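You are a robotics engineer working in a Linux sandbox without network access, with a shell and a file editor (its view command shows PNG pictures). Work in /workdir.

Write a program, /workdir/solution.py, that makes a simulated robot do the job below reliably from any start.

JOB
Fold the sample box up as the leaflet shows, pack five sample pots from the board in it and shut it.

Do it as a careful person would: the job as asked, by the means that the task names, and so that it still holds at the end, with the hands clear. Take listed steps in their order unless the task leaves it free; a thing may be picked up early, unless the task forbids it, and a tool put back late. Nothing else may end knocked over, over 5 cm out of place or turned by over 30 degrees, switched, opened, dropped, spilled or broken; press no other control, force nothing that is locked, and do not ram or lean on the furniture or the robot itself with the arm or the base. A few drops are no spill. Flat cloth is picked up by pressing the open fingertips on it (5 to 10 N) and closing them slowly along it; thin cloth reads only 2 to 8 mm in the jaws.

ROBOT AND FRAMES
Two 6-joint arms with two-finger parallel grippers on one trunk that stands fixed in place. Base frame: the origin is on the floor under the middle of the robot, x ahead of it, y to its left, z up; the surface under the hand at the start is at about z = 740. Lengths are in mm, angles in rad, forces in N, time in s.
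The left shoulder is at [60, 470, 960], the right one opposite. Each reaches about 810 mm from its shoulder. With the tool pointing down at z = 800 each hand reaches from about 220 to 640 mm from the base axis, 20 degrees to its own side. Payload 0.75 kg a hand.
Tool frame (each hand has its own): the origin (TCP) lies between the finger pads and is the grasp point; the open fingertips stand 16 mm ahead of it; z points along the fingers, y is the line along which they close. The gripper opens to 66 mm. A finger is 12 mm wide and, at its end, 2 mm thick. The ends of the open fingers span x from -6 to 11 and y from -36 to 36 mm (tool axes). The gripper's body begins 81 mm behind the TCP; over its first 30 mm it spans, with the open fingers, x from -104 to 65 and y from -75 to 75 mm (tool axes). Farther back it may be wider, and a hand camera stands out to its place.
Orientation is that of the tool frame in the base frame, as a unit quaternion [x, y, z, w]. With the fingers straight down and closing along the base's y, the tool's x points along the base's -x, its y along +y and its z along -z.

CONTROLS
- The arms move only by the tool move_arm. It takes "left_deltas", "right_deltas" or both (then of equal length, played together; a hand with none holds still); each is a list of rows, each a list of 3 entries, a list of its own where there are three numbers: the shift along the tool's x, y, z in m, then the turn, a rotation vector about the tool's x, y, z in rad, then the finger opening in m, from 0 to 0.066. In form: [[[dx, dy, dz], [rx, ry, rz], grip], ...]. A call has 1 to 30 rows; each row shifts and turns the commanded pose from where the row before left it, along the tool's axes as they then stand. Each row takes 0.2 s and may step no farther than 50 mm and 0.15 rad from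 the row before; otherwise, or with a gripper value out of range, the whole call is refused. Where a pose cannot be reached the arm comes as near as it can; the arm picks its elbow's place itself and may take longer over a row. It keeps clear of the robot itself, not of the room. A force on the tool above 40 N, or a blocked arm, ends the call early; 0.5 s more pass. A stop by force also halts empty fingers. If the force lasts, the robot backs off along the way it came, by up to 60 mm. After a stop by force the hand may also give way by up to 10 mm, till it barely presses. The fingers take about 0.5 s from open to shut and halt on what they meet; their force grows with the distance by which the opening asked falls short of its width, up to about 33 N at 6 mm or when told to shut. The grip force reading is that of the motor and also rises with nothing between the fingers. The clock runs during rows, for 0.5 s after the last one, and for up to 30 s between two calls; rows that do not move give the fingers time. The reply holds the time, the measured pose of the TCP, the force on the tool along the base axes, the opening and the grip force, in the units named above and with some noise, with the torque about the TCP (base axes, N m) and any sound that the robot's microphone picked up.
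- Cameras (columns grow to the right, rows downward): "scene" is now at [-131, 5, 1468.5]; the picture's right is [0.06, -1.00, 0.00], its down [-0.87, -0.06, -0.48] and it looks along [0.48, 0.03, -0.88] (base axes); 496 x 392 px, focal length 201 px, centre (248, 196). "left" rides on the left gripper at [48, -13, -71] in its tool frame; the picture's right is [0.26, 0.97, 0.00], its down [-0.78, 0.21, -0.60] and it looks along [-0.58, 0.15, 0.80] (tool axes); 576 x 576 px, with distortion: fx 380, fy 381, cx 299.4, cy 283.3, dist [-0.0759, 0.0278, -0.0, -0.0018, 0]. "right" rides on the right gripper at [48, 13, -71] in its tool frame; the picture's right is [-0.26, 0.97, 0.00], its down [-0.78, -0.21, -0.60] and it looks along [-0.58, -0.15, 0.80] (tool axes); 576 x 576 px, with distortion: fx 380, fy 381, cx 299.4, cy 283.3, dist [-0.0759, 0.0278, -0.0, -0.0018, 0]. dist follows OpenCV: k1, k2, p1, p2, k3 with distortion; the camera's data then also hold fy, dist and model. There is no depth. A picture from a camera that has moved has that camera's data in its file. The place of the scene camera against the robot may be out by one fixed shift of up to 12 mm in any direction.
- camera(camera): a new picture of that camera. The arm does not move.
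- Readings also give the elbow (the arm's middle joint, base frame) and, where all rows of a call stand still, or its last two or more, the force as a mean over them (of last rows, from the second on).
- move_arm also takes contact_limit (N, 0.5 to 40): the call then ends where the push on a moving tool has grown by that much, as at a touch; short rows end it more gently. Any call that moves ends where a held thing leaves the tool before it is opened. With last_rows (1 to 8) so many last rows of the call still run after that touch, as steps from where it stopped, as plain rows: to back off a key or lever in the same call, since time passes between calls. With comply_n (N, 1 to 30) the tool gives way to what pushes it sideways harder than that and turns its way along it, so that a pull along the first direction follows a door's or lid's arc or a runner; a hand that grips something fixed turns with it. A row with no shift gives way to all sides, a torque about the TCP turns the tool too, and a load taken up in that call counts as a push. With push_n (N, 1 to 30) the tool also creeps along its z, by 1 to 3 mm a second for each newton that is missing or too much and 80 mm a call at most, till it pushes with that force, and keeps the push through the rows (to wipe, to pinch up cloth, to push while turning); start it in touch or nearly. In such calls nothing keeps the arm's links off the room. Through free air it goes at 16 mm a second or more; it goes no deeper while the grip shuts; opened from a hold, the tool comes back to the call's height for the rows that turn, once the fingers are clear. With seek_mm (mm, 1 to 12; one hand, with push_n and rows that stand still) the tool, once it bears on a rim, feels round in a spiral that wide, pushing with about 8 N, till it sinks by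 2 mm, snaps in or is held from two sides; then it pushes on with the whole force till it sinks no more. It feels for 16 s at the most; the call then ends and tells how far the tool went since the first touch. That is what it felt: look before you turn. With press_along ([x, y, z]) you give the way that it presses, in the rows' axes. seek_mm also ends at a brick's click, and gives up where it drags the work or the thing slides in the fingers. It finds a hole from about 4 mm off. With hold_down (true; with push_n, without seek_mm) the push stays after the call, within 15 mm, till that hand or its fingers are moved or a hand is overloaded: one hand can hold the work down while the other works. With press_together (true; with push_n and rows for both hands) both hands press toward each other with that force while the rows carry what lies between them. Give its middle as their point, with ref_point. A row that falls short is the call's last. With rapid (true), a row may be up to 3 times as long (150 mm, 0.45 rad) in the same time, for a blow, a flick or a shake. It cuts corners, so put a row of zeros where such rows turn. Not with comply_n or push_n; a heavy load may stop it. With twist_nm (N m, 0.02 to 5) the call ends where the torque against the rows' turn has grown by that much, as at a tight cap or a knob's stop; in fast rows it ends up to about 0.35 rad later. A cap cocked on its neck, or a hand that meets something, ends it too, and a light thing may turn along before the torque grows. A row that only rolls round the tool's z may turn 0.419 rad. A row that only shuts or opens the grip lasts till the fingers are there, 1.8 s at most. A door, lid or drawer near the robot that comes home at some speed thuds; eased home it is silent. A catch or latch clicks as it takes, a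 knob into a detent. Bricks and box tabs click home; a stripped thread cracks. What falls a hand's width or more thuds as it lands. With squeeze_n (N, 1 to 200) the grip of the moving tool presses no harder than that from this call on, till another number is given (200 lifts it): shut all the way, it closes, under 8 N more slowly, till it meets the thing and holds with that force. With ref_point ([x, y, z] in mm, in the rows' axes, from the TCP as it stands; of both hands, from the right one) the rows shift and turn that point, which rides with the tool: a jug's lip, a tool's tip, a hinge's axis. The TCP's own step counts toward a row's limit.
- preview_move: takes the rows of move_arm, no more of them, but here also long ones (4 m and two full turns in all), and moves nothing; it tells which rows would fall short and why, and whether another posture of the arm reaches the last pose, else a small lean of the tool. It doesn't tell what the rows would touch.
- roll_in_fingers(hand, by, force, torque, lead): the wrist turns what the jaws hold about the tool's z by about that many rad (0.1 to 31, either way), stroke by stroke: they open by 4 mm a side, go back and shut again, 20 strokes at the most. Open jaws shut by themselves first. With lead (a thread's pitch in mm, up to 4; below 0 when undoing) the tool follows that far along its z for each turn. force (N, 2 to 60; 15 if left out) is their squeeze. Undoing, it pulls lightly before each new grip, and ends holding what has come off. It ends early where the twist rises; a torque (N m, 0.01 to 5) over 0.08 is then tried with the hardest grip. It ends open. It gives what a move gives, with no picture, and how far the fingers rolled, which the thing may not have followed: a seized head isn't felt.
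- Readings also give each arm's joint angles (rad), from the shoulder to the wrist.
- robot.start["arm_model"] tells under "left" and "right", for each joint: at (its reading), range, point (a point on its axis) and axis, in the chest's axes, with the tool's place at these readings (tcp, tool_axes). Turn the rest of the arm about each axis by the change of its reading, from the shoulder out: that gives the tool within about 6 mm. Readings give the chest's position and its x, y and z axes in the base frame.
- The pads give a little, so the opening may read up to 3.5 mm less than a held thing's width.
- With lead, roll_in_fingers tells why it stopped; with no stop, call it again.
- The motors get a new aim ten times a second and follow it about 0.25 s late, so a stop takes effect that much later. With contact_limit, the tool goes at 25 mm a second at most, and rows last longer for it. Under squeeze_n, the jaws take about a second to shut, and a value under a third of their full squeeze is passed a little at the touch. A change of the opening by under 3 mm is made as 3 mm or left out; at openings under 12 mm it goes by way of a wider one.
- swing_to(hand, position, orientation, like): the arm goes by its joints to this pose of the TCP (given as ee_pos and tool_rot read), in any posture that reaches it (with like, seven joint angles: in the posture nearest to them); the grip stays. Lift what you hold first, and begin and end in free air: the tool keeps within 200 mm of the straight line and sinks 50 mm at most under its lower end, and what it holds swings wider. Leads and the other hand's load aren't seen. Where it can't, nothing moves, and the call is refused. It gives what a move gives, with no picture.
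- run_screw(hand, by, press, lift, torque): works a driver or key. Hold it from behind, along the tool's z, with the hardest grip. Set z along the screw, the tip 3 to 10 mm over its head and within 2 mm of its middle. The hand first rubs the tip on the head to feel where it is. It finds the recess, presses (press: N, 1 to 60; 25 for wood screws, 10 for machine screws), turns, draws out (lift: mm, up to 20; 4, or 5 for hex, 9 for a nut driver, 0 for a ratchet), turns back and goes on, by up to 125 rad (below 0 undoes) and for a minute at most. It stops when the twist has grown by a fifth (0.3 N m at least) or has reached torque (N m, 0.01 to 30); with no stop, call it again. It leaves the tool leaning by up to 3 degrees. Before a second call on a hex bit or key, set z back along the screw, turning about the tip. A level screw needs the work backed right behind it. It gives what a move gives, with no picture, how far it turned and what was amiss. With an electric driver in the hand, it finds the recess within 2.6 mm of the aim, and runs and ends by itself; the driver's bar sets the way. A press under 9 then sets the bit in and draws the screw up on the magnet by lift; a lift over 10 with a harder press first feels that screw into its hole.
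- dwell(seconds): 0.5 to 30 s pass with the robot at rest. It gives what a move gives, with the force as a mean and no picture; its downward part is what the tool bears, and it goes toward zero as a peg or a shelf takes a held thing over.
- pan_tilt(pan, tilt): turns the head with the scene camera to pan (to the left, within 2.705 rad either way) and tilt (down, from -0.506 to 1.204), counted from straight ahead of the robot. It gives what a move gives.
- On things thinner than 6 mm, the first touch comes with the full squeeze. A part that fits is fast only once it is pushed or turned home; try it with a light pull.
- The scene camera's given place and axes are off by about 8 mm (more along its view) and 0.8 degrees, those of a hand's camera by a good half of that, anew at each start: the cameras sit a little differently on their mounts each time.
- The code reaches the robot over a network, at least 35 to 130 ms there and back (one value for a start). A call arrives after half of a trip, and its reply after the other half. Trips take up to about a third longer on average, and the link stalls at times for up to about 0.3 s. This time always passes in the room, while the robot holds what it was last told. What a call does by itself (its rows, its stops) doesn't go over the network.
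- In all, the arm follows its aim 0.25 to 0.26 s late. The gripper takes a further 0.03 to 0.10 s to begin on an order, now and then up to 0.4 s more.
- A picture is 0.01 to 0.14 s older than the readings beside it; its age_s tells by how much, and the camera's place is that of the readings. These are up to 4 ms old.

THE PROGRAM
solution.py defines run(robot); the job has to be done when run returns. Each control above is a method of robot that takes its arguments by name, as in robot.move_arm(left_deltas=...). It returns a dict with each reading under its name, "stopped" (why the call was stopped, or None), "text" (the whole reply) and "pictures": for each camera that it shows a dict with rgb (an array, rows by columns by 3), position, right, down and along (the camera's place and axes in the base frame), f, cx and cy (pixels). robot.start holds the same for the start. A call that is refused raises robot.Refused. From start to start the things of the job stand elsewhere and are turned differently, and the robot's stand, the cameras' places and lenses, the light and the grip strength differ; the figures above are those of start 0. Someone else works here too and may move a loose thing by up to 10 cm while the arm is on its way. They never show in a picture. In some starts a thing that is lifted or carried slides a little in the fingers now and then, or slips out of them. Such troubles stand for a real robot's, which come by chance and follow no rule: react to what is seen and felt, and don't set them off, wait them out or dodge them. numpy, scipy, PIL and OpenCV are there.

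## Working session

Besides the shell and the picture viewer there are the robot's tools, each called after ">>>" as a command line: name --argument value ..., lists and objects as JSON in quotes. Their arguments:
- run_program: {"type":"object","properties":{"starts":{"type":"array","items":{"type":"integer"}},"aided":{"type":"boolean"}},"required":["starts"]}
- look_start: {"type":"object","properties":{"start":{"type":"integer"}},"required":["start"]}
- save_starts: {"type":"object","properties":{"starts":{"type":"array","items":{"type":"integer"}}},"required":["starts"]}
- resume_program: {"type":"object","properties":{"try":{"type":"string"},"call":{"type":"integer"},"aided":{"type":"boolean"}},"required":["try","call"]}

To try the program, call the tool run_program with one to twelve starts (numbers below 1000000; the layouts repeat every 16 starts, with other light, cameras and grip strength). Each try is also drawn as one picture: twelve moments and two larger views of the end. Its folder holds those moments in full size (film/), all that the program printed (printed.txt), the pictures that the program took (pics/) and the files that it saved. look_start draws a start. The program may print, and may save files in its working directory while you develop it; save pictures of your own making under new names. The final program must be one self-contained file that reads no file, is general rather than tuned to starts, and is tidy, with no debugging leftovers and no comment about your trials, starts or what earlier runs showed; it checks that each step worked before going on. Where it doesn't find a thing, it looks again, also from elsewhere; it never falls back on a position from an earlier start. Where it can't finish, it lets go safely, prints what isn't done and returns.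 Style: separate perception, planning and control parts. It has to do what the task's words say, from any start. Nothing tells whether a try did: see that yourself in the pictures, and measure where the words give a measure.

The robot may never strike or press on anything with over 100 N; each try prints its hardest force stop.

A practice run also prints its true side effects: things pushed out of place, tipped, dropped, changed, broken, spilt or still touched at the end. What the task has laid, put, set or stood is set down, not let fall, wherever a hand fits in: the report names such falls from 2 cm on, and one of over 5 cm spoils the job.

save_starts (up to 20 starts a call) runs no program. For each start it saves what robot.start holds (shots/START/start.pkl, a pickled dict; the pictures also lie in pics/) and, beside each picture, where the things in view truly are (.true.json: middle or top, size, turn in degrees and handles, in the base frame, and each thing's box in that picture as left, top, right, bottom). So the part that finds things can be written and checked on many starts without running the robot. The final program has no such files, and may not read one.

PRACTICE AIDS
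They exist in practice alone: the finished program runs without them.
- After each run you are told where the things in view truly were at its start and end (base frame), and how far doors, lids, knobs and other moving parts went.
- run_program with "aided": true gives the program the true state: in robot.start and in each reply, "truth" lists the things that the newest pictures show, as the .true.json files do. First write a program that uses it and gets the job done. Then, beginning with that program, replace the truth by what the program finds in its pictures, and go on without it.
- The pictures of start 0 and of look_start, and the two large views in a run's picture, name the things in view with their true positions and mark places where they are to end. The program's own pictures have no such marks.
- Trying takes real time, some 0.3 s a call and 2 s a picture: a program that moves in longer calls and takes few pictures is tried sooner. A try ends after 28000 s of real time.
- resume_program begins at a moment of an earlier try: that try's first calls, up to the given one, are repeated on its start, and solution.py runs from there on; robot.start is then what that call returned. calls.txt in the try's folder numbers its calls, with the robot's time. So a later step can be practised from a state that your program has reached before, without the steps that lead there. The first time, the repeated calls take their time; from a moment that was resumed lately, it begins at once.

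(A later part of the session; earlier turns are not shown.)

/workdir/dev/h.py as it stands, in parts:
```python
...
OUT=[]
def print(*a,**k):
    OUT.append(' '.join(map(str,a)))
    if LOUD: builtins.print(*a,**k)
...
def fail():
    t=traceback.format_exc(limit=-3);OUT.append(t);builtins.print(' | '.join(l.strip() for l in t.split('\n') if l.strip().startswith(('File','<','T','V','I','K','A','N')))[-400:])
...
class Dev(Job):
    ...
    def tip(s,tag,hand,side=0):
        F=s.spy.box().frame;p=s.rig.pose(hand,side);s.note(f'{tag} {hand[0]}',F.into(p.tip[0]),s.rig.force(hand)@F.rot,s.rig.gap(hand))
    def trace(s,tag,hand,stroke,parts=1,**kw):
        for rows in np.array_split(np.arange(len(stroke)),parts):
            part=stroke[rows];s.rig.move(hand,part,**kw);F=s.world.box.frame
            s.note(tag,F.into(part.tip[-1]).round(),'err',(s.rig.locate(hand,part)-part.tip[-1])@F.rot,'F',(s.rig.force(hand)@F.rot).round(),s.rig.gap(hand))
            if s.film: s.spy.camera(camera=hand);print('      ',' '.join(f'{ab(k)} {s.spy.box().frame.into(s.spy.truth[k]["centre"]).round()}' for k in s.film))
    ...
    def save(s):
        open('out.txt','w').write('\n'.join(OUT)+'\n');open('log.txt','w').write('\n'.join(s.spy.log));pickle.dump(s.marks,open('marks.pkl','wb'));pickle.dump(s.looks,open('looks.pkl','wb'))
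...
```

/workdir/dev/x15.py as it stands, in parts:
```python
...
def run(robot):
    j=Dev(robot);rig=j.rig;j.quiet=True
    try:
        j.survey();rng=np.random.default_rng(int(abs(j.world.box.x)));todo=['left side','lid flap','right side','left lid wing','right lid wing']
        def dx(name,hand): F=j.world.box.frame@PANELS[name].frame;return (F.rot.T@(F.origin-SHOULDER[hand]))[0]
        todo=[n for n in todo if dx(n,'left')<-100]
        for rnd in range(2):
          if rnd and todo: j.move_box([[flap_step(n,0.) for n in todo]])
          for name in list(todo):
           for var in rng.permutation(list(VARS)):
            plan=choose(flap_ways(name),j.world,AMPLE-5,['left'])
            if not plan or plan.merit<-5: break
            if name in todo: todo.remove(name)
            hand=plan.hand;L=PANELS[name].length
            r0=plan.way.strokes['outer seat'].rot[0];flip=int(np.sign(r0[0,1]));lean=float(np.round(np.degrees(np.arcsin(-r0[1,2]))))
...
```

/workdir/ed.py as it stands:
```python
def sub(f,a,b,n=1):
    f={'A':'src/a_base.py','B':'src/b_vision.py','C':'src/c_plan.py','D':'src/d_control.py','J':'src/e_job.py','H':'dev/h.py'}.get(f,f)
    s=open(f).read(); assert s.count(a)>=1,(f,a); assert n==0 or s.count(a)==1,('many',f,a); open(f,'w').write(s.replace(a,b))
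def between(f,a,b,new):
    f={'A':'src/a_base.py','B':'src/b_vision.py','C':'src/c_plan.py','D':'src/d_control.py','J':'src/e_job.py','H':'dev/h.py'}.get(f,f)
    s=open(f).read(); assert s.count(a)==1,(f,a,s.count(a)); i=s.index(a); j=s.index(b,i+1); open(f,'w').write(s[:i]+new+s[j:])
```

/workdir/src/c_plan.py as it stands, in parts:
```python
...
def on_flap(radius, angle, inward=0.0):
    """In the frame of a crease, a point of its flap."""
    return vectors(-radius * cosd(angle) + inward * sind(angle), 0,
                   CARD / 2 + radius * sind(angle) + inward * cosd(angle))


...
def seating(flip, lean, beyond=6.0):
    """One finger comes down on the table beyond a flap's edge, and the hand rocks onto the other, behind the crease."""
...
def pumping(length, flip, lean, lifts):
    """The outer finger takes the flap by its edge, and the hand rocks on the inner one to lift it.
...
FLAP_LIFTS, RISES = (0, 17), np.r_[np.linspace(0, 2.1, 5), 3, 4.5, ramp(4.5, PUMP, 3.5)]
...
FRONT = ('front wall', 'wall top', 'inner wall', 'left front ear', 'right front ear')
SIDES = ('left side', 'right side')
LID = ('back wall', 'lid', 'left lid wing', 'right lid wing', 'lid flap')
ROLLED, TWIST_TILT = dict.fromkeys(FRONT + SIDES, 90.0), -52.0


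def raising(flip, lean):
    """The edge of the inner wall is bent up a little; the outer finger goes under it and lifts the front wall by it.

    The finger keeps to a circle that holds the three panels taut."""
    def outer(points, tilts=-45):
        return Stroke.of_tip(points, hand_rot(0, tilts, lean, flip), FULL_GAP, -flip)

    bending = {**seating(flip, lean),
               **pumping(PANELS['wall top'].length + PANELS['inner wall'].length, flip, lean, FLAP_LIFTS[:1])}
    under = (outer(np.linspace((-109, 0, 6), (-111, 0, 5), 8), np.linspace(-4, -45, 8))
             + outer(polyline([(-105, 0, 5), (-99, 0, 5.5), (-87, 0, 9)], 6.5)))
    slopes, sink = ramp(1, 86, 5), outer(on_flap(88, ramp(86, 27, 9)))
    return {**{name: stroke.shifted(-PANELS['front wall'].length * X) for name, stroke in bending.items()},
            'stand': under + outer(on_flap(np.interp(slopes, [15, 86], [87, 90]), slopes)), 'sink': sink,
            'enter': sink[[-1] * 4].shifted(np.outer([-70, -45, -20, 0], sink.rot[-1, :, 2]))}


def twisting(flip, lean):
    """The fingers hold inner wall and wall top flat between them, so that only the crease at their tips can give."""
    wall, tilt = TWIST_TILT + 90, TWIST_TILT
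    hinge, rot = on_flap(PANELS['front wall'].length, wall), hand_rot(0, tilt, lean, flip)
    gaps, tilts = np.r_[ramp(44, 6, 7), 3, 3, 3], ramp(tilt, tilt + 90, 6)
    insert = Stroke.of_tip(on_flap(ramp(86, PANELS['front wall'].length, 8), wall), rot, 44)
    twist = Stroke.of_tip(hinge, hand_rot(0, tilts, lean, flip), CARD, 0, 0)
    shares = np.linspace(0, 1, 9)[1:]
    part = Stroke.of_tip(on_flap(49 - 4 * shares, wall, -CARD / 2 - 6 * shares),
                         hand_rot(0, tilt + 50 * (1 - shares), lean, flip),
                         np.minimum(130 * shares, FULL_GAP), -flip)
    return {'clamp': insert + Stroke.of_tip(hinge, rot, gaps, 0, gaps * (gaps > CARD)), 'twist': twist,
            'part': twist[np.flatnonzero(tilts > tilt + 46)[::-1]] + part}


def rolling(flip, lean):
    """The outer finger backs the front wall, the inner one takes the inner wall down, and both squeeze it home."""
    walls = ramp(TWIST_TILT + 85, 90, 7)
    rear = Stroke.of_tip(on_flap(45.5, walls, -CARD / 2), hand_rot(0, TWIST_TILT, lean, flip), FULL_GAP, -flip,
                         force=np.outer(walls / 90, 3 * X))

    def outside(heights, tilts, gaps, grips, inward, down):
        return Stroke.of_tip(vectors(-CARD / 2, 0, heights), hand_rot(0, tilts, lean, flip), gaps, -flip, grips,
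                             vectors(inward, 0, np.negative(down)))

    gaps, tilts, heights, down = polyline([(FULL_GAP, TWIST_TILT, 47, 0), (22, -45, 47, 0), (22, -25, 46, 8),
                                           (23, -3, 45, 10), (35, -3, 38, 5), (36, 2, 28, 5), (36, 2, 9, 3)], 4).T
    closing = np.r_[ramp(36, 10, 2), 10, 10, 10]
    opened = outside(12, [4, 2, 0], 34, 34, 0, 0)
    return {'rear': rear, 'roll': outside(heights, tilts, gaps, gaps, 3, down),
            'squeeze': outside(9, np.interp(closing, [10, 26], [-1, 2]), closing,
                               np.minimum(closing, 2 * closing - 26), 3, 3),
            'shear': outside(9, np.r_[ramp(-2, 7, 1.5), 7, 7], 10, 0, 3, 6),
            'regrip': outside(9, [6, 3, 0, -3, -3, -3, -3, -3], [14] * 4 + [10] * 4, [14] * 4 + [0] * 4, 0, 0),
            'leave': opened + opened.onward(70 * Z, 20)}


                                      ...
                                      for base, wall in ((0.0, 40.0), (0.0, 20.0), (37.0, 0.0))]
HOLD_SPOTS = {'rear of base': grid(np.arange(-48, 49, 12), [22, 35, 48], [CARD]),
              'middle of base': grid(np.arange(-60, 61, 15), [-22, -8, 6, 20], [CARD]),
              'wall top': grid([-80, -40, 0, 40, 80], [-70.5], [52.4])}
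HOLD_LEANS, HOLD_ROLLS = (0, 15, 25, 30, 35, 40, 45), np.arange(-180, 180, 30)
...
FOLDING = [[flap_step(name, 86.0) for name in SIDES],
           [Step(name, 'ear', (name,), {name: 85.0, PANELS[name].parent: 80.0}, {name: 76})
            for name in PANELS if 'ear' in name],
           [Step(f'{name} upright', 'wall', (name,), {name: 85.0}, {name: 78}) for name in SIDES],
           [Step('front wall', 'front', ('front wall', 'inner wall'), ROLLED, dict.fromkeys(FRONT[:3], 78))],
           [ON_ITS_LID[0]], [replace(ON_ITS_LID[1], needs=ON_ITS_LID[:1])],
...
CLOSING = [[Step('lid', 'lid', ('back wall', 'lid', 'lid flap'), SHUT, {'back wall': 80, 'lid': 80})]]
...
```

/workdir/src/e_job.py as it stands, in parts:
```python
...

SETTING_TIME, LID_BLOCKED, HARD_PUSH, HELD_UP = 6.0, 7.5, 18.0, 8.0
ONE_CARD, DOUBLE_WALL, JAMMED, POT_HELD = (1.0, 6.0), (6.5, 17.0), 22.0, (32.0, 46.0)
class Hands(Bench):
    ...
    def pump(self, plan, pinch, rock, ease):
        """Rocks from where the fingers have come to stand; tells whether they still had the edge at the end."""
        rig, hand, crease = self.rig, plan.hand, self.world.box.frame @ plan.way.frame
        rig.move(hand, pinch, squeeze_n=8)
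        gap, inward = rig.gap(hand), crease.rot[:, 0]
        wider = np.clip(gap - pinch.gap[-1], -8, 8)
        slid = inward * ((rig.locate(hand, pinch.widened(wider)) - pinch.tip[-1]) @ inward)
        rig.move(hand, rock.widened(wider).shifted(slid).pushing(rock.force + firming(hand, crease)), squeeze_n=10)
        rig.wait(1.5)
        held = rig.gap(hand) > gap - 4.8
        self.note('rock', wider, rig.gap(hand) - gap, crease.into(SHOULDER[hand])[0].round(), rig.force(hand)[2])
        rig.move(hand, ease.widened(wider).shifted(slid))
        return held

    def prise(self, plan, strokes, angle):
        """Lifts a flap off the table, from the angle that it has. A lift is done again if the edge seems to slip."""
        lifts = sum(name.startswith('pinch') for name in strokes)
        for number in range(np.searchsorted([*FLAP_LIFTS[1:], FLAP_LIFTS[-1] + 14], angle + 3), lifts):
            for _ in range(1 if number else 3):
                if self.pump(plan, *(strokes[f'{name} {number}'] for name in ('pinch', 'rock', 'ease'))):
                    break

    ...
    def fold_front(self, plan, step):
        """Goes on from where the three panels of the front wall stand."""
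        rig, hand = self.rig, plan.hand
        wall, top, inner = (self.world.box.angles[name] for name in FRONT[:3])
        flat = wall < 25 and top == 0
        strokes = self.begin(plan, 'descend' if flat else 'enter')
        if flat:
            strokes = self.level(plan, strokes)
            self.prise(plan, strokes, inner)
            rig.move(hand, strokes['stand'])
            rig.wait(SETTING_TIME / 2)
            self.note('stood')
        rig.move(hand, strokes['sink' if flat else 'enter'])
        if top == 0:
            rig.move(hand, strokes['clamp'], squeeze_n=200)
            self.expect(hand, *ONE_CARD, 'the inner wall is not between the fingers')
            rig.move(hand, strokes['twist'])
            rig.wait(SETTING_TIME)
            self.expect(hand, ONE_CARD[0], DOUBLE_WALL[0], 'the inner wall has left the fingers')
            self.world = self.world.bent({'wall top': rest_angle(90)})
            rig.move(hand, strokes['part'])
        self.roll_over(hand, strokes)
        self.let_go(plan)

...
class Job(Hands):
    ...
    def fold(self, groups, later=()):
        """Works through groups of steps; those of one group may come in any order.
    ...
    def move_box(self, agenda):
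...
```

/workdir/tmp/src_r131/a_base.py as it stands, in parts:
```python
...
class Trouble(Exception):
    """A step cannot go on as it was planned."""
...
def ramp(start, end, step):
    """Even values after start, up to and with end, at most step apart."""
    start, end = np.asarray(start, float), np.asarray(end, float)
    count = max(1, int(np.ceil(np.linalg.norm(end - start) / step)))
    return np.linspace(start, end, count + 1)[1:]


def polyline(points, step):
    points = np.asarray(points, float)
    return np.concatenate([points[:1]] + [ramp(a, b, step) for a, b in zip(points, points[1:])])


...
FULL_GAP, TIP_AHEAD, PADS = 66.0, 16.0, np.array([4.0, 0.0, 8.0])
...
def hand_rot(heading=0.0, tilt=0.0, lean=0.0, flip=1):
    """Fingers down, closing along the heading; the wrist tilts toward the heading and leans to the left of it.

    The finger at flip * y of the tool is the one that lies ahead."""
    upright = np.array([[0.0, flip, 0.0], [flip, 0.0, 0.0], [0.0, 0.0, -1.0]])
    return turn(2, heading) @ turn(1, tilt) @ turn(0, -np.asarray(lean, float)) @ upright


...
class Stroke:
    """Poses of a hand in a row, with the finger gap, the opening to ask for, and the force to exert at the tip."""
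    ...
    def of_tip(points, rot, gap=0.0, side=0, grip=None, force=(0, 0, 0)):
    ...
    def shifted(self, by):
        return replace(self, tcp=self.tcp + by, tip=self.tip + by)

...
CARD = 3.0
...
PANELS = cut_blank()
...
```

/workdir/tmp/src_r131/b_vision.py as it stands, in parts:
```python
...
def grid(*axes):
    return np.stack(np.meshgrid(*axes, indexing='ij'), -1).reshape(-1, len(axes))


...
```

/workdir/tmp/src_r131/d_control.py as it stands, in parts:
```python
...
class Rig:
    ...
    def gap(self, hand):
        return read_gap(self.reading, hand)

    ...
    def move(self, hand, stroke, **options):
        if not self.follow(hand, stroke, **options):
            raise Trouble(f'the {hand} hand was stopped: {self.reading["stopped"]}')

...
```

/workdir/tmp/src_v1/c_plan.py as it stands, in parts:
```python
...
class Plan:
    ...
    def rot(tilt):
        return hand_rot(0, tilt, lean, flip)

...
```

```bash
cd /workdir; cat > tmp/e.py <<'E'
import sys; sys.path.insert(0,'tmp')
from ed import *
sub('C','''HOLD_SPOTS = {'rear of base': grid(np.arange(-48, 49, 12), [22, 35, 48], [CARD]),
              'middle of base': grid(np.arange(-60, 61, 15), [-22, -8, 6, 20], [CARD]),
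              'wall top': grid([-80, -40, 0, 40, 80], [-70.5], [52.4])}''','''HOLD_SPOTS = {'rear of base': grid(np.arange(-48, 49, 12), [22, 35, 48], [CARD]),
              'middle of base': grid(np.arange(-60, 61, 15), [-22, -8, 6, 20], [CARD])}''')
E
python -c "exec(open('tmp/e.py').read())"; cat mk.sh; cat dev/full.py; (python tmp/p4.py "range(8)" "[0,1]" > tmp/o1.txt 2>&1 &) ; python tmp/p4.py "range(8,16)" "[0,1]" > tmp/o2.txt 2>&1; sleep 20; cat tmp/o1.txt tmp/o2.txt | sed 's/.*FW/FW/' | paste <(cat tmp/o1.txt tmp/o2.txt | cut -d' ' -f1-2) - | cut -c1-220
```

```text
#!/bin/bash
cd /workdir; cat src/a_base.py src/b_vision.py src/c_plan.py src/d_control.py src/e_job.py dev/h.py "$@" > solution.py; python -c "exec(open('solution.py').read())"
MOST_TROUBLES=12
def run(robot):
    j=Dev(robot);t=time.time()
    try: j.work();j.stand_clear()
    except Exception: fail()
    finally:
        builtins.print(len(j.done),'done',j.troubles,'troubles',j.left_undone()[:1],f'{time.time()-t:.0f}s');j.save()
0 0	FWl15[0] ->(482,99,25)l BWl15 LFl17 RLWl20 ->(346,160,-35)l LLWl17 BDl20 ->(347,153,-32)l Pl20 Ll8 18s
1 0	FWl13[0] ->(372,31,-20)l BWl16 LFl20 ->(520,-15,43)l RLWl20 LLWl16 ->(412,58,0)l BDl20 ->(415,61,0) Pl17 Ll10 18s
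2 0	FWl13[1] ->(348,18,2)l BWl16 LFl15 ->(478,170,89)l RLWl17 LLWl9 ->(341,59,4)l BDl20 ->(337,59,4) Pl20 Ll13 18s
3 0	FWl-3[8] ->(485,101,25)l BWl12 LFl17 RLWl20 ->(398,439,154)l LLWl8 BDl16 ->(307,155,2)l Pl20 Ll11 15s
4 0	FWl15[0] ->(357,48,8)l BWl6 LFl17 RLWl19 ->(502,167,130)l LLWr14 ->(323,153,-0)l BDl20 ->(323,140,2)l Pl20 Ll15 19s
5 0	FWl4[3] ->(480,86,26)l BWl18 LFl17 RLWl20 ->(326,162,-44)l LLWl17 BDl13 ->(327,136,3)l Pl20 Ll10 17s
6 0	FWl9[2] ->(317,162,-49)l BWl12 LFl20 LLWl17 ->(317,159,2)l RLWl17 BDl20 ->(314,143,4)l Pl20 Ll14 14s
7 0	FWl6[2] ->(317,169,-12)l BWl4 LFl16 ->(509,345,35)l LLWl14 RLWl14 BDl20 ->(330,144,0)l Pl20 Ll12 12s
0 1	FWl14[3] ->(325,132,-41)l BWl15 LFl20 LLWl17 ->(331,129,-2)l RLWl17 BDl20 ->(329,128,-3) Pl20 Ll10 19s
1 1	FWl14[0] ->(466,22,22)l BWl12 LFl17 RLWl14 ->(480,195,135)l LLWr14 BDl14 ->(316,112,180)ll Pl20 Lr15 21s
2 1	FWl13[0] ->(347,11,4)l BWl8 LFl17 ->(588,43,131)l LLWr17 RLWr16 ->(322,81,-1)l BDl20 ->(325,78,-2) Pl20 Ll15 25s
3 1	FWl10[0] ->(472,104,22)l BWl15 LFl17 RLWl17 ->(547,212,20)l LLWl17 BDl20 ->(320,153,1)l Pl20 Ll15 14s
4 1	FWl15[0] ->(482,79,33)l BWl17 LFl17 ->(618,79,62)l LLWl17 RLWl14 BDl15 ->(431,75,4)l Pl17 Ll9 15s
5 1	FWl9[2] ->(442,78,13)l BWl20 LFl20 ->(513,97,54)l RLWl20 LLWl14 ->(316,97,-0)l BDl20 ->(314,95,1) Pl20 Ll10 23s
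6 1	FWl14[3] ->(317,98,-26)l BWl20 LFl17 ->(593,327,48)l LLWl20 RLWl19 BDl20 ->(318,162,-1)l Pl20 Ll12 17s
7 1	FWl8[2] ->(485,95,24)l BWl15 LFl17 RLWl20 ->(345,149,-37)l LLWl17 BDl20 ->(348,146,-31)l Pl20 Ll8 12s
8 0	FWl13[1] ->(349,163,1)l BWl11 LFl20 RLWl13 ->(503,190,45)l LLWl9 BDl17 ->(380,113,2)l Pl20 Ll10 17s
9 0	FWl6[2] ->(338,91,1)l BWl8 LFl20 RLWl17 ->(327,164,-44)l LLWl17 BDl13 ->(342,143,1)l Pl20 Ll13 16s
10 0	FWl14[0] ->(373,36,9)l BWl19 LFl18 RLWl20 ->(329,169,-32)l LLWl12 BDl14 ->(332,159,-33)l Pl20 Ll9 15s
11 0	FWl0[3] ->(340,44,-5)l BWl19 LFl20 ->(548,60,64)l LLWl12 RLWl9 ->(371,70,1)l BDl20 ->(367,73,1) Pl20 Ll10 16s
12 0	FWl14[1] ->(329,158,-45)l BWl8 LFl20 LLWl17 ->(329,146,-3)l RLWl15 BDl20 ->(331,143,-0) Pl20 Ll15 14s
13 0	FWl4[1] ->(385,136,13)ll BWl12 ->(566,20,35)l LFl17 LLWl20 ->(330,140,2)l RLWl14 BDl18 ->(326,141,0)l Pl20 ->(326,141,0) Ll7 20s
14 0	FWl-7[8] ->(335,153,-5)l BWl10 LFl20 RLWl12 ->(319,397,-179)l LLWl17 BDl20 ->(314,156,2)ll Pl20 Ll14 15s
15 0	FWl15[3] ->(464,105,19)l BWl15 LFl20 RLWl17 ->(540,206,21)l LLWl17 BDl20 ->(413,100,2)l Pl20 ->(325,103,2)l Ll14 16s
8 1	FWl5[2] ->(348,143,-20)l BWl9 LFl20 ->(548,132,57)l LLWl20 RLWl20 ->(339,133,-0)l BDl20 ->(337,131,-1) Pl20 Ll14 17s
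9 1	FWl2[3] ->(480,102,22)l BWl13 LFl20 ->(528,283,58)l RLWl20 LLWl17 ->(354,119,0)l BDl20 ->(304,164,2)l Pl20 Ll10 20s
10 1	FWl10[0] ->(482,83,29)l BWl19 LFl17 RLWl12 ->(327,149,-33)l LLWl9 BDl10 ->(327,153,-33) Pl20 Ll9 16s
11 1	FWl1[3] ->(347,39,-0)l BWl20 LFl20 ->(526,7,59)l RLWl19 ->(313,394,-180)ll LLWl20 BDl14 ->(355,183,161)l Pl20 ->(340,108,-5)l Ll5 23s
12 1	FWl10[0] ->(312,121,-49)l BWl17 LFl20 LLWl17 ->(331,139,2)l RLWl17 BDl20 ->(327,141,2) Pl20 Ll11 15s
13 1	13 1 board+[70.  1.] ->(346,274,-97)l RSl11 LSl9 RBEl20 ->(513,232,-84)l RFEl20 LFEl20 LBEl18 RSUl13 ->(360,199,-82)l LSUl20 NOSTATION front wall NOSTATION front wall NOSTATION front wall NOSTATION front wall STUCK 
14 1	FWl14[1] ->(474,90,21)l BWl18 LFl17 ->(550,-8,47)l LLWl20 RLWl20 ->(385,19,0)r BDl20 ->(385,21,-1) Pl17 Ll12 18s
15 1	FWl14[1] ->(352,163,-1)l BWl9 LFl20 RLWl14 ->(326,134,-60)l LLWl20 ->(329,133,-0)l BDl20 ->(330,135,0) Pl20 Ll15 19s
```

```bash
cd /workdir; cat > tmp/e.py <<'E'
import sys; sys.path.insert(0,'tmp')
from ed import *
between('C','''def raising(flip, lean):''','''def twisting(''','''def raising(flip, lean):
    """The edge of the inner wall is bent up a little; the outer finger goes under it and lifts the front wall by it.

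    The finger keeps to a circle that holds the three panels taut, or to a smaller one if they are bent already."""
    def outer(points, tilts=-45):
        return Stroke.of_tip(points, hand_rot(0, tilts, lean, flip), FULL_GAP, -flip)

    def standing(less):
        slopes = ramp(1, 86, 5)
        return (outer(np.linspace((-109, 0, 6), (-111, 0, 5), 8), np.linspace(-4, -45, 8))
                + outer(polyline([(-105, 0, 5), (-99, 0, 5.5), (less - 87, 0, 9)], 6.5))
                + outer(on_flap(np.interp(slopes, [15, 86], [87, 90]) - less, slopes)))

    bending = {**seating(flip, lean),
               **pumping(PANELS['wall top'].length + PANELS['inner wall'].length, flip, lean, FLAP_LIFTS[:1])}
    sink = outer(on_flap(88, ramp(86, 27, 9)))
    return {**{name: stroke.shifted(-PANELS['front wall'].length * X) for name, stroke in bending.items()},
            'stand bent': standing(8), 'stand': standing(0), 'sink': sink,
            'enter': sink[[-1] * 4].shifted(np.outer([-70, -45, -20, 0], sink.rot[-1, :, 2]))}


''')
sub('J','''            self.prise(plan, strokes, inner)
            rig.move(hand, strokes['stand'])''','''            self.prise(plan, strokes, inner, LOST_EDGE + 2.7)
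            rig.move(hand, strokes['stand bent' if inner > 15 else 'stand'])''')
sub('J','''"""Rocks from where the fingers have come to stand; tells whether they still had the edge at the end."""''','''"""Rocks from where the fingers have come to stand; tells by how much they have closed meanwhile."""''')
sub('J','''        held = rig.gap(hand) > gap - 4.8
''','''        closed = gap - rig.gap(hand)
''')
sub('J','''        return held

    def prise(self, plan, strokes, angle):''','''        return closed

    def prise(self, plan, strokes, angle, slack=LOST_EDGE):''')
sub('J','''for name in ('pinch', 'rock', 'ease'))):''','''for name in ('pinch', 'rock', 'ease'))) < slack:''')
sub('J','''SETTING_TIME, LID_BLOCKED, HARD_PUSH, HELD_UP = 6.0, 7.5, 18.0, 8.0''','''SETTING_TIME, LID_BLOCKED, HARD_PUSH, HELD_UP, LOST_EDGE = 6.0, 7.5, 18.0, 8.0, 4.8''')
E
python -c "exec(open('tmp/e.py').read())"
cat > dev/m1.py <<'E'
MOST_TROUBLES=0
class D2(Dev):
    def roll_over(s,hand,strokes):
        rig=s.rig;s.film=('wall top',)
        s.tip('parted',hand)
        s.trace('rear',hand,strokes['rear'],1,squeeze_n=200)
        s.trace('roll',hand,strokes['roll'],9)
        s.trace('squeeze',hand,strokes['squeeze'],3)
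        for i in range(4):
            s.trace('shear',hand,strokes['shear']);rig.move(hand,strokes['regrip'])
        raise Trouble('end')
def run(robot):
    j=D2(robot);t=time.time()
    try:
        if 'lid' in j.stage: j.fold(CLOSING)
        else: j.fold(FOLDING[:4],FOLDING[4:])
    except Exception: fail()
    finally:
        builtins.print('\n'.join(l[:150] for l in OUT if '  fit' not in l),f'{time.time()-t:.0f}s');j.save()
E
./mk.sh dev/m1.py
```

```text
(no output)
```

>>> resume_program --try "131_start158" --call 279 --aided true

```text
start 158: the program ran to its end; ended at 858 s after 83 calls; force stops 1, the hardest at 40 N; side effects: sample box is still touched; sample box front is still touched; sample box inner is still touched; picture: runs/132_start158/film.png
truly, at the start (base frame, mm): sample box middle [338.0, 290.0, 741.0], turned -123.0 degrees; sample pot middle [368.0, -85.0, 761.0], turned -78.0 degrees; sample box inside top [340.0, 289.0, 743.0], turned -123.0 degrees; sample pot middle [421.0, -158.0, 761.0], turned -61.0 degrees; sample pot middle [452.0, -73.0, 761.0], turned -44.0 degrees; sample pot middle [284.0, -97.0, 761.0], turned -112.0 degrees; sample pot middle [337.0, -170.0, 761.0], turned -95.0 degrees; board middle [374.0, -125.0, 744.0], turned -82.0 degrees; sample box back wall middle [421.0, 235.0, 741.0], turned to -0.0 degrees (shut 90.0, open 0.0); sample box right side middle [269.0, 184.0, 741.0], turned to 0.0 degrees (shut 90.0, open 0.0); sample box right back ear middle [351.0, 130.0, 741.0], turned to 0.0 degrees (shut 90.0, open 0.0); sample box front wall middle [256.0, 344.0, 741.0], turned to -0.0 degrees (shut 90.0, open 0.0); sample box lid middle [499.0, 184.0, 741.0], turned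 to 0.0 degrees (shut 90.0, open 0.0); sample box left side middle [408.0, 395.0, 741.0], turned to 0.0 degrees (shut 90.0, open 0.0); sample box wall top middle [232.0, 359.0, 741.0], turned to -0.0 degrees (shut 90.0, open 0.0); sample box right lid wing middle [437.0, 86.0, 741.0], turned to 0.0 degrees (shut 90.0, open 0.0)
truly, at the end (base frame, mm): sample box middle [441.0, 134.0, 741.0], turned -126.0 degrees; sample pot middle [368.0, -85.0, 761.0], turned -78.0 degrees; sample box inside top [442.0, 133.0, 743.0], turned -126.0 degrees; sample pot middle [421.0, -158.0, 761.0], turned -61.0 degrees; sample pot middle [452.0, -73.0, 761.0], turned -44.0 degrees; sample pot middle [284.0, -97.0, 761.0], turned -112.0 degrees; sample pot middle [337.0, -170.0, 761.0], turned -95.0 degrees; sample box front wall middle [381.0, 177.0, 766.0], turned to 89.6 degrees (shut 90.0, open 0.0); sample box inner wall middle [386.0, 173.0, 767.0], turned to 98.5 degrees (shut 90.0, open 0.0); sample box wall top middle [383.0, 175.0, 791.0], turned to 82.0 degrees (shut 90.0, open 0.0); sample box right back ear middle [458.0, 30.0, 766.0], turned to 82.8 degrees (shut 90.0, open 0.0); sample box right side middle [382.0, 51.0, 766.0], turned to 89.3 degrees (shut 90.0, open 0.0); sample box back wall middle [521.0, 76.0, 742.0], turned to 0.0 degrees (shut 90.0, open 0.0); sample box left side middle [500.0, 217.0, 766.0], turned to 89.8 degrees (shut 90.0, open 0.0); sample box left back ear middle [543.0, 152.0, 766.0], turned to 85.4 degrees (shut 90.0, open 0.0); sample box lid middle [597.0, 22.0, 742.0], turned to -0.0 degrees (shut 90.0, open 0.0)
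truly, parts that move: sample box back wall turns from 90 (shut) to 0 (open) degrees: -0 at the start, -0.4 to 0.2 on the way, 0 at the end; sample box right side turns from 90 (shut) to 0 (open) degrees: 0 at the start, 0 to 142.5 on the way, 89.3 at the end; sample box right back ear turns from 90 (shut) to 0 (open) degrees: 0 at the start, -13.6 to 141.7 on the way, 82.8 at the end; sample box front wall turns from 90 (shut) to 0 (open) degrees: -0 at the start, -0.1 to 90.8 on the way, 89.6 at the end; sample box lid turns from 90 (shut) to 0 (open) degrees: 0 at the start, 0 to 0.1 on the way, -0 at the end; sample box left side turns from 90 (shut) to 0 (open) degrees: 0 at the start, 0 to 146.1 on the way, 89.8 at the end; sample box wall top turns from 90 (shut) to 0 (open) degrees: -0 at the start, -0 to 98.1 on the way, 82 at the end; sample box right lid wing turns from 90 (shut) to 0 (open) degrees: 0 at the start, 0 to 0.3 on the way, 0.3 at the end
[  7. -76.  47.] err [-0.1 -1.4 -0.8] F [ 1. -7.  1.] 65.7 | 443,133,-126 RS:82 RFE:88 FW:82 LFE:88
       WT [  0. -79.  53.]
   roll [  7. -76.  47.] err [0.1 1.2 0. ] F [ 0. -5.  2.] 51.9 | 443,133,-126 FW:86
       WT [ -1. -76.  53.]
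   roll [  7. -76.  47.] err [-0.5  1.6  0.2] F [ 0. -4.  3.] 36.8 | 443,133,-126 RFE:90 WT:44 IW:13
       WT [  0. -75.  53.]
   roll [  7. -76.  47.] err [-0.3  2.3  1. ] F [ 0. -5.  4.] 22.5 | 443,133,-126 RFE:92 FW:88 WT:49
       WT [  0. -74.  53.]
   roll [  7. -76.  46.] err [-0.2  1.4  3.2] F [-0. -4.  4.] 21.6 | 443,133,-126 RFE:95 WT:55 IW:15 LFE:92
       WT [  1. -72.  53.]
   roll [  7. -76.  46.] err [-0.7  2.2  0.8] F [ 0. -4. 10.] 22.1 | 443,133,-126 RS:87 RFE:98 FW:91 WT:73 IW:22 LFE:96
       WT [  0. -70.  51.]
   roll [  7. -76.  45.] err [-1.2  2.5  1.7] F [ 1. -3. 10.] 21.6 | 443,133,-126 RS:88 RFE:94 WT:81 IW:31 LS:88 LFE:94
       WT [  0. -70.  50.]
   roll [  7. -76.  38.] err [-1.4  2.6 -0.7] F [ 1. -5.  4.] 34.6 | 443,133,-126 RFE:93 WT:93 IW:25 LFE:93
       WT [  0. -70.  50.]
   roll [  7. -76.  24.] err [-1.7  2.8  1. ] F [ 0. -5.  7.] 36.3 | 443,133,-126 RS:90 WT:98 IW:37 LS:90
       WT [  0. -70.  50.]
   STOP 341 move_arm stopped in row 2 (left hand): the held thing left the tool; the commanded pose is now the 
   roll [  7. -76.   9.] err [-0.6  4.2  0.6] F [-0. -1.  4.] 36.5 | 445,131,-126 RFE:90 IW:48 LFE:90
       WT [ -0. -71.  50.]
   squeeze [  7. -76.   9.] err [ 0.   3.9 -2.7] F [-0. 11. -2.] 25.2 | 444,132,-126 FW:89 WT:94 IW:67
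       WT [  0. -72.  50.]
   squeeze [  7. -76.   9.] err [-0.4  1.6 -2.4] F [0. 6. 1.] 9.0 | 444,132,-126 WT:71 IW:109
       WT [  0. -72.  52.]
   squeeze [  7. -76.   9.] err [-0.2  3.3 -2.5] F [0. 8. 1.] 8.8 | 444,132,-126 
       WT [  0. -72.  52.]
   shear [  7. -76.   9.] err [-0.1  2.2 -2.1] F [ 1. -4.  4.] 9.4 | 443,132,-126 FW:90 WT:79 IW:102
       WT [ -0. -71.  51.]
   SOUND 353 ['heard: click, click'] ['heard']
   shear [  7. -76.   9.] err [ 0.8  0.5 -0.8] F [ 0. -6.  6.] 9.4 | 442,133,-126 WT:81 IW:100
       WT [  0. -70.  51.]
   shear [  7. -76.   9.] err [ 1.  -0.4 -1.1] F [ 0. -9.  8.] 9.4 | 441,134,-126 
       WT [  0. -70.  51.]
   shear [  7. -76.   9.] err [ 0.7 -0.4 -1.5] F [  0. -10.   7.] 9.4 | 441,134,-126 
       WT [  0. -70.  51.]
   TROUBLE end | 441,134,-126 
Traceback (most recent call last):
  File "solution.py", line 2775, in fold
    getattr(self, 'fold_' + step.method(before))(plan, step)
```

```bash
cd /workdir; cut -c1-150 runs/132_start158/out.txt | head -32
```

```text
/workdir/runs/131_start158/marks.pkl
resume before front wall 705.7 705.8
   station [ 443.4  143.1 -126.3] | 473,123,-131 RS:84 RFE:83 RBE:83 LS:87 LFE:85 LBE:85
   fit 286 l 0 0.83 [0.1 4.2 0.4] 
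   the wall is no 2.1 | 472,121,-131 LS:80
   fit 293 l 54 0.94 [0.2 4.5 0.3] LFE:+6
  plan front wall left -3 8.0175
== before front wall' call 293 t 737 443,134,-126 LS:87
   fit 300 l 0 0.83 [0.4 3.9 0.2] 
   seat 1.3 | 443,134,-126 
   seat 1.2 | 443,134,-126 
   rock -4.5 -4.0 -431.0 25.4 | 443,133,-126 WT:15 IW:29
   stood | 443,133,-126 RFE:86 FW:72 WT:10 IW:20 LFE:87
   the inner wall 2.3 | 443,133,-126 RFE:83 FW:34 WT:0 IW:8 LFE:85
   the inner wall 3.8 | 443,133,-126 FW:37 WT:71 IW:21
   parted l [  4.  -96.2  48.6] [-0.4  1.8  1.5] 65.3 | 443,133,-126 FW:34 WT:40 IW:11
   rear [  7. -76.  47.] err [-0.1 -1.4 -0.8] F [ 1. -7.  1.] 65.7 | 443,133,-126 RS:82 RFE:88 FW:82 LFE:88
       WT [  0. -79.  53.]
   roll [  7. -76.  47.] err [0.1 1.2 0. ] F [ 0. -5.  2.] 51.9 | 443,133,-126 FW:86
       WT [ -1. -76.  53.]
   roll [  7. -76.  47.] err [-0.5  1.6  0.2] F [ 0. -4.  3.] 36.8 | 443,133,-126 RFE:90 WT:44 IW:13
       WT [  0. -75.  53.]
   roll [  7. -76.  47.] err [-0.3  2.3  1. ] F [ 0. -5.  4.] 22.5 | 443,133,-126 RFE:92 FW:88 WT:49
       WT [  0. -74.  53.]
   roll [  7. -76.  46.] err [-0.2  1.4  3.2] F [-0. -4.  4.] 21.6 | 443,133,-126 RFE:95 WT:55 IW:15 LFE:92
       WT [  1. -72.  53.]
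   roll [  7. -76.  46.] err [-0.7  2.2  0.8] F [ 0. -4. 10.] 22.1 | 443,133,-126 RS:87 RFE:98 FW:91 WT:73 IW:22 LFE:96
       WT [  0. -70.  51.]
   roll [  7. -76.  45.] err [-1.2  2.5  1.7] F [ 1. -3. 10.] 21.6 | 443,133,-126 RS:88 RFE:94 WT:81 IW:31 LS:88 LFE:94
       WT [  0. -70.  50.]
   roll [  7. -76.  38.] err [-1.4  2.6 -0.7] F [ 1. -5.  4.] 34.6 | 443,133,-126 RFE:93 WT:93 IW:25 LFE:93
       WT [  0. -70.  50.]
```

```bash
cd /workdir; python - <<'E'
s=open('dev/m1.py').read()
s=s.replace("class D2(Dev):\n","class D2(Dev):\n    def move_box(s,a): pass\n").replace("s.film=('wall top',)","s.film=('wall top','inner wall')").replace("range(4)","range(2)")
open('dev/m1.py','w').write(s)
E
./mk.sh dev/m1.py
```

```text
(no output)
```

>>> resume_program --try "131_start158" --call 279 --aided true

```text
start 158: the program ran to its end; ended at 814 s after 62 calls; force stops 0; side effects: sample box is still touched; sample box front is still touched; sample box inner is still touched; picture: runs/133_start158/film.png
truly, at the start (base frame, mm): sample box middle [338.0, 290.0, 741.0], turned -123.0 degrees; sample pot middle [368.0, -85.0, 761.0], turned -78.0 degrees; sample box inside top [340.0, 289.0, 743.0], turned -123.0 degrees; sample pot middle [421.0, -158.0, 761.0], turned -61.0 degrees; sample pot middle [452.0, -73.0, 761.0], turned -44.0 degrees; sample pot middle [284.0, -97.0, 761.0], turned -112.0 degrees; sample pot middle [337.0, -170.0, 761.0], turned -95.0 degrees; board middle [374.0, -125.0, 744.0], turned -82.0 degrees; sample box back wall middle [421.0, 235.0, 741.0], turned to -0.0 degrees (shut 90.0, open 0.0); sample box right side middle [269.0, 184.0, 741.0], turned to 0.0 degrees (shut 90.0, open 0.0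); sample box right back ear middle [351.0, 130.0, 741.0], turned to 0.0 degrees (shut 90.0, open 0.0); sample box front wall middle [256.0, 344.0, 741.0], turned to -0.0 degrees (shut 90.0, open 0.0); sample box lid middle [499.0, 184.0, 741.0], turned to 0.0 degrees (shut 90.0, open 0.0); sample box left side middle [408.0, 395.0, 741.0], turned to 0.0 degrees (shut 90.0, open 0.0); sample box wall top middle [232.0, 359.0, 741.0], turned to -0.0 degrees (shut 90.0, open 0.0); sample box right lid wing middle [437.0, 86.0, 741.0], turned to 0.0 degrees (shut 90.0, open 0.0)
truly, at the end (base frame, mm): sample box middle [472.0, 124.0, 741.0], turned -131.0 degrees; sample pot middle [368.0, -85.0, 761.0], turned -78.0 degrees; sample box inside top [473.0, 123.0, 743.0], turned -131.0 degrees; sample pot middle [421.0, -158.0, 761.0], turned -61.0 degrees; sample pot middle [452.0, -73.0, 761.0], turned -44.0 degrees; sample pot middle [284.0, -97.0, 761.0], turned -112.0 degrees; sample pot middle [337.0, -170.0, 761.0], turned -95.0 degrees; sample box front wall middle [416.0, 173.0, 766.0], turned to 89.6 degrees (shut 90.0, open 0.0); sample box inner wall middle [421.0, 168.0, 768.0], turned to 100.1 degrees (shut 90.0, open 0.0); sample box wall top middle [418.0, 171.0, 791.0], turned to 80.4 degrees (shut 90.0, open 0.0); sample box right back ear middle [480.0, 19.0, 766.0], turned to 82.8 degrees (shut 90.0, open 0.0); sample box right side middle [406.0, 47.0, 766.0], turned to 89.8 degrees (shut 90.0, open 0.0); sample box back wall middle [547.0, 60.0, 742.0], turned to 0.0 degrees (shut 90.0, open 0.0); sample box left back ear middle [576.0, 133.0, 766.0], turned to 85.4 degrees (shut 90.0, open 0.0); sample box left side middle [538.0, 201.0, 766.0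], turned to 90.0 degrees (shut 90.0, open 0.0); sample box lid middle [617.0, -1.0, 742.0], turned to -0.0 degrees (shut 90.0, open 0.0)
truly, parts that move: sample box back wall turns from 90 (shut) to 0 (open) degrees: -0 at the start, -0 to 0.1 on the way, 0 at the end; sample box right side turns from 90 (shut) to 0 (open) degrees: 0 at the start, 0 to 90.9 on the way, 89.8 at the end; sample box right back ear turns from 90 (shut) to 0 (open) degrees: 0 at the start, 0 to 82.8 on the way, 82.8 at the end; sample box front wall turns from 90 (shut) to 0 (open) degrees: -0 at the start, -0.1 to 90.5 on the way, 89.6 at the end; sample box lid turns from 90 (shut) to 0 (open) degrees: 0 at the start, 0 to 0 on the way, -0 at the end; sample box left side turns from 90 (shut) to 0 (open) degrees: 0 at the start, 0 to 90 on the way, 90 at the end; sample box wall top turns from 90 (shut) to 0 (open) degrees: -0 at the start, -0 to 97.5 on the way, 80.4 at the end; sample box right lid wing turns from 90 (shut) to 0 (open) degrees: 0 at the start, 0 to 0 on the way, 0 at the end
47.] err [-0.5 -1.2 -2. ] F [ 0. -8.  2.] 65.5 | 474,123,-131 RS:82 RFE:88 FW:83 LFE:89
       WT [ -1. -79.  53.] IW [ -1. -59.  72.]
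   STOP 310 move_arm stopped in row 5 (left hand): the held thing left the tool; the commanded pose is now the 
   roll [  7. -76.  47.] err [-1.4 -0.5 -1.7] F [ 0. -4.  1.] 51.7 | 482,118,-133 RFE:86 FW:72 WT:53 IW:14 LFE:87
       WT [  0. -87.  51.] IW [  1. -67.  70.]
   roll [  7. -76.  47.] err [-0.4  0.3 -0.7] F [-0. -4.  2.] 37.4 | 482,118,-133 WT:55
       WT [  1. -86.  51.] IW [  1. -65.  69.]
   roll [  7. -76.  47.] err [-0.3  1.3  0.9] F [ 0. -8.  8.] 24.6 | 482,117,-133 WT:60
       WT [ -0. -86.  51.] IW [ -0. -64.  67.]
   roll [  7. -76.  46.] err [-0.4  1.4  2.7] F [-1. -8. 13.] 22.7 | 482,117,-133 FW:74 WT:67 IW:16
       WT [ -0. -85.  51.] IW [  0. -60.  62.]
   roll [  7. -76.  46.] err [-1.   3.9  3.8] F [ 0. -5. 16.] 22.5 | 482,117,-133 RS:84 RFE:92 FW:78 WT:74 IW:20
       WT [ -1. -81.  51.] IW [  0. -54.  56.]
   roll [  7. -76.  45.] err [-1.1  4.9  4.6] F [ 1. -5. 17.] 22.3 | 482,117,-133 RS:90 FW:80 WT:88 LFE:89
       WT [  0. -79.  50.] IW [ -0. -52.  48.]
   roll [  7. -76.  38.] err [-1.2  2.7  3.3] F [-0. -5. 11.] 35.1 | 482,117,-133 FW:86 WT:90 IW:30 LFE:92
       WT [ -0. -74.  51.] IW [ -0. -50.  41.]
   roll [  7. -76.  24.] err [-0.8  5.8  2. ] F [-0.  1.  6.] 35.5 | 482,117,-133 RFE:90 FW:88 WT:97 IW:46 LFE:90
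       WT [ -0. -71.  50.] IW [ -0. -54.  31.]
   roll [  7. -76.   9.] err [-0.2  3.8  0.4] F [ 1. -2.  5.] 35.5 | 482,117,-133 IW:60
       WT [ -0. -71.  50.] IW [  0. -59.  28.]
   squeeze [  7. -76.   9.] err [1.2 8.7 1.8] F [-1. 14. -0.] 24.8 | 479,119,-132 IW:62
       WT [ -0. -72.  50.] IW [ -0. -59.  27.]
   squeeze [  7. -76.   9.] err [1.5 6.2 2.3] F [-1. -1.  5.] 9.0 | 478,120,-132 FW:90 WT:70 IW:110
       WT [  1. -71.  52.] IW [  0. -67.  29.]
   squeeze [  7. -76.   9.] err [1.6 7.7 2.2] F [-1. 13.  0.] 8.4 | 478,120,-132 
       WT [  1. -71.  52.] IW [  0. -67.  29.]
   shear [  7. -76.   9.] err [1.6 6.6 2.3] F [2. 0. 8.] 9.0 | 478,120,-132 WT:79 IW:101
       WT [  1. -71.  51.] IW [  1. -68.  28.]
   SOUND 338 ['heard: click, click'] ['heard']
   shear [  7. -76.   9.] err [ 3.   0.5 -1. ] F [ 2. -8.  7.] 9.4 | 472,124,-131 
       WT [  0. -70.  51.] IW [  0. -67.  27.]
   TROUBLE end | 472,124,-131 
Traceback (most recent call last):
  File "solution.py", line 2775, in fold
    getattr(self, 'fold_' + step.method(before))(plan, step)
```

```bash
cd /workdir; cut -c1-150 runs/133_start158/out.txt | head -20
```

```text
/workdir/runs/132_start158/marks.pkl
resume before front wall 705.7 705.8
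  plan front wall left -7 8.0175
== before front wall' call 279 t 706 473,123,-131 RS:84 RFE:83 RBE:83 LS:87 LFE:85 LBE:85
   fit 285 l 0 0.84 [ 1.   4.8 -0.3] 
   seat 1.2 | 473,123,-132 
   seat 0.9 | 473,123,-132 
   rock -3.9 -4.4 -463.0 25.6 | 473,123,-132 WT:16 IW:28
   stood | 473,123,-132 RFE:86 FW:72 WT:11 IW:19 LFE:87
   the inner wall 2.3 | 473,123,-132 RFE:83 FW:33 WT:2 IW:7 LFE:85
   the inner wall 2.9 | 473,123,-131 FW:35 WT:77 IW:18
   parted l [  4.  -96.4  47.6] [-0.2  0.2  0.9] 65.1 | 474,123,-131 WT:44 IW:10
   rear [  7. -76.  47.] err [-0.5 -1.2 -2. ] F [ 0. -8.  2.] 65.5 | 474,123,-131 RS:82 RFE:88 FW:83 LFE:89
       WT [ -1. -79.  53.] IW [ -1. -59.  72.]
   STOP 310 move_arm stopped in row 5 (left hand): the held thing left the tool; the commanded pose is now the 
   roll [  7. -76.  47.] err [-1.4 -0.5 -1.7] F [ 0. -4.  1.] 51.7 | 482,118,-133 RFE:86 FW:72 WT:53 IW:14 LFE:87
       WT [  0. -87.  51.] IW [  1. -67.  70.]
   roll [  7. -76.  47.] err [-0.4  0.3 -0.7] F [-0. -4.  2.] 37.4 | 482,118,-133 WT:55
       WT [  1. -86.  51.] IW [  1. -65.  69.]
   roll [  7. -76.  47.] err [-0.3  1.3  0.9] F [ 0. -8.  8.] 24.6 | 482,117,-133 WT:60
```

```bash
cd /workdir; cat > tmp/e.py <<'E'
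import sys; sys.path.insert(0,'tmp')
from ed import *
between('C','''def twisting(flip, lean):''','''def rolling(''','''def twisting(flip, lean):
    """The fingers hold inner wall and wall top flat between them, so that only the crease at their tips can give.

    The hand turns as far as it can, and then takes the front wall down to bend that crease further."""
    wall, tilt, height = TWIST_TILT + 90, TWIST_TILT, PANELS['front wall'].length
    hinge, rot = on_flap(height, wall), hand_rot(0, tilt, lean, flip)
    gaps, tilts = np.r_[ramp(44, 6, 7), 3, 3, 3], ramp(tilt, tilt + 90, 6)
    insert = Stroke.of_tip(on_flap(ramp(86, height, 8), wall), rot, 44)
    walls, tilts = np.r_[[wall] * len(tilts), wall - WRING], np.r_[tilts, [tilts[-1]] * len(WRING)]
    twist = Stroke.of_tip(on_flap(height, walls), hand_rot(0, tilts, lean, flip), CARD, 0, 0)
    shares = np.linspace(0, 1, 9)[1:]
    part = Stroke.of_tip(on_flap(49 - 4 * shares, wall, -CARD / 2 - 6 * shares),
                         hand_rot(0, tilt + 50 * (1 - shares), lean, flip),
                         np.minimum(130 * shares, FULL_GAP), -flip)
    return {'clamp': insert + Stroke.of_tip(hinge, rot, gaps, 0, gaps * (gaps > CARD)), 'twist': twist,
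            'part': twist[np.flatnonzero(tilts > tilt + 46)[::-1]] + part}


''')
sub('C',"ROLLED, TWIST_TILT = dict.fromkeys(FRONT + SIDES, 90.0), -52.0","ROLLED, TWIST_TILT, WRING = dict.fromkeys(FRONT + SIDES, 90.0), -52.0, ramp(0, 18, 4.5)")
E
python -c "exec(open('tmp/e.py').read())"
cat > dev/m1.py <<'E'
MOST_TROUBLES=2
class D2(Dev):
    def move_box(s,a): pass
    def prise(s,plan,strokes,angle,slack=LOST_EDGE):
        if angle<15:
            for _ in range(3): s.pump(plan,*(strokes[f'{n} 0'] for n in ('pinch','rock','ease')))
def run(robot):
    j=D2(robot);t=time.time()
    try:
        if 'lid' in j.stage: j.fold(CLOSING)
        else: j.fold(FOLDING[:4],FOLDING[4:])
    except Exception: fail()
    finally:
        builtins.print('\n'.join(l[:130] for l in OUT if '  fit' not in l)[-1500:],f'{time.time()-t:.0f}s');j.save()
E
./mk.sh dev/m1.py
```

```text
(no output)
```

>>> resume_program --try "131_start158" --call 279 --aided true

```text
start 158: the program ran to its end; ended at 850 s after 54 calls; force stops 0; side effects: none; picture: runs/134_start158/film.png
truly, at the start (base frame, mm): sample box middle [338.0, 290.0, 741.0], turned -123.0 degrees; sample pot middle [368.0, -85.0, 761.0], turned -78.0 degrees; sample box inside top [340.0, 289.0, 743.0], turned -123.0 degrees; sample pot middle [421.0, -158.0, 761.0], turned -61.0 degrees; sample pot middle [452.0, -73.0, 761.0], turned -44.0 degrees; sample pot middle [284.0, -97.0, 761.0], turned -112.0 degrees; sample pot middle [337.0, -170.0, 761.0], turned -95.0 degrees; board middle [374.0, -125.0, 744.0], turned -82.0 degrees; sample box back wall middle [421.0, 235.0, 741.0], turned to -0.0 degrees (shut 90.0, open 0.0); sample box right side middle [269.0, 184.0, 741.0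], turned to 0.0 degrees (shut 90.0, open 0.0); sample box right back ear middle [351.0, 130.0, 741.0], turned to 0.0 degrees (shut 90.0, open 0.0); sample box front wall middle [256.0, 344.0, 741.0], turned to -0.0 degrees (shut 90.0, open 0.0); sample box lid middle [499.0, 184.0, 741.0], turned to 0.0 degrees (shut 90.0, open 0.0); sample box left side middle [408.0, 395.0, 741.0], turned to 0.0 degrees (shut 90.0, open 0.0); sample box wall top middle [232.0, 359.0, 741.0], turned to -0.0 degrees (shut 90.0, open 0.0); sample box right lid wing middle [437.0, 86.0, 741.0], turned to 0.0 degrees (shut 90.0, open 0.0)
truly, at the end (base frame, mm): sample box middle [470.0, 122.0, 742.0], turned -131.0 degrees; sample pot middle [368.0, -85.0, 761.0], turned -78.0 degrees; sample box inside top [471.0, 121.0, 743.0], turned -131.0 degrees; sample pot middle [421.0, -158.0, 761.0], turned -61.0 degrees; sample pot middle [452.0, -73.0, 761.0], turned -44.0 degrees; sample pot middle [284.0, -97.0, 761.0], turned -112.0 degrees; sample pot middle [337.0, -170.0, 761.0], turned -95.0 degrees; sample box wall top middle [417.0, 169.0, 791.0], turned to 80.6 degrees (shut 90.0, open 0.0); sample box right back ear middle [477.0, 17.0, 766.0], turned to 82.8 degrees (shut 90.0, open 0.0); sample box left back ear middle [574.0, 130.0, 766.0], turned to 85.4 degrees (shut 90.0, open 0.0); sample box right side middle [403.0, 46.0, 766.0], turned to 89.2 degrees (shut 90.0, open 0.0); sample box left side middle [537.0, 199.0, 766.0], turned to 89.6 degrees (shut 90.0, open 0.0); sample box inner wall middle [419.0, 167.0, 768.0], turned to 98.5 degrees (shut 90.0, open 0.0); sample box back wall middle [544.0, 57.0, 742.0], turned to 0.0 degrees (shut 90.0, open 0.0); sample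 box front wall middle [414.0, 171.0, 766.0], turned to 89.5 degrees (shut 90.0, open 0.0); sample box lid middle [615.0, -4.0, 742.0], turned to -0.0 degrees (shut 90.0, open 0.0)
truly, parts that move: sample box back wall turns from 90 (shut) to 0 (open) degrees: -0 at the start, -0 to 0.1 on the way, 0 at the end; sample box right side turns from 90 (shut) to 0 (open) degrees: 0 at the start, 0 to 90 on the way, 89.2 at the end; sample box right back ear turns from 90 (shut) to 0 (open) degrees: 0 at the start, 0 to 82.8 on the way, 82.8 at the end; sample box front wall turns from 90 (shut) to 0 (open) degrees: -0 at the start, -0.1 to 90.5 on the way, 89.5 at the end; sample box lid turns from 90 (shut) to 0 (open) degrees: 0 at the start, 0 to 0 on the way, -0 at the end; sample box left side turns from 90 (shut) to 0 (open) degrees: 0 at the start, 0 to 90 on the way, 89.6 at the end; sample box wall top turns from 90 (shut) to 0 (open) degrees: -0 at the start, -0 to 96.8 on the way, 80.6 at the end; sample box right lid wing turns from 90 (shut) to 0 (open) degrees: 0 at the start, 0 to 0 on the way, 0 at the end
/workdir/runs/133_start158/marks.pkl
resume before front wall' 705.8 705.8
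  plan front wall left -7 8.0175
== before front wall'' call 279 t 706 473,123,-131 RS:84 RFE:83 RBE:83 LS:87 LFE:85 LBE:85
   seat 1.2 | 472,122,-131 
   seat 0.9 | 472,122,-131 
   rock -3.9 -4.4 -463.0 25.0 | 472,122,-132 WT:16 IW:27
   rock -6.8 -4.0 -463.0 24.2 | 472,121,-132 IW:40
   STOP 306 move_arm stopped in row 17 (left hand): the held thing left the tool; the commanded pose is now the
   rock -8.0 -3.1 -463.0 26.9 | 472,121,-132 IW:46
   stood | 472,121,-132 FW:59 WT:14 IW:41
   the inner wall 2.5 | 472,121,-132 FW:31 WT:0 IW:12
   the inner wall 3.8 | 472,121,-132 FW:16 WT:82 IW:31
   rolled | 472,121,-132 RS:90 RFE:90 FW:88 WT:97 IW:49 LS:90 LFE:90
   the inner wall 8.4 | 472,121,-132 WT:71 IW:109
   sheared 9.0 | 472,121,-132 FW:90 WT:79 IW:102
   SOUND 324 ['heard: click, click'] ['heard']
   sheared 9.4 | 471,122,-131 WT:80 IW:100
   sheared 9.2 | 470,122,-131 
   seen 89.5 85.8 | 470,122,-131 
== front wall call 333 t 850 470,122,-131  203s
```

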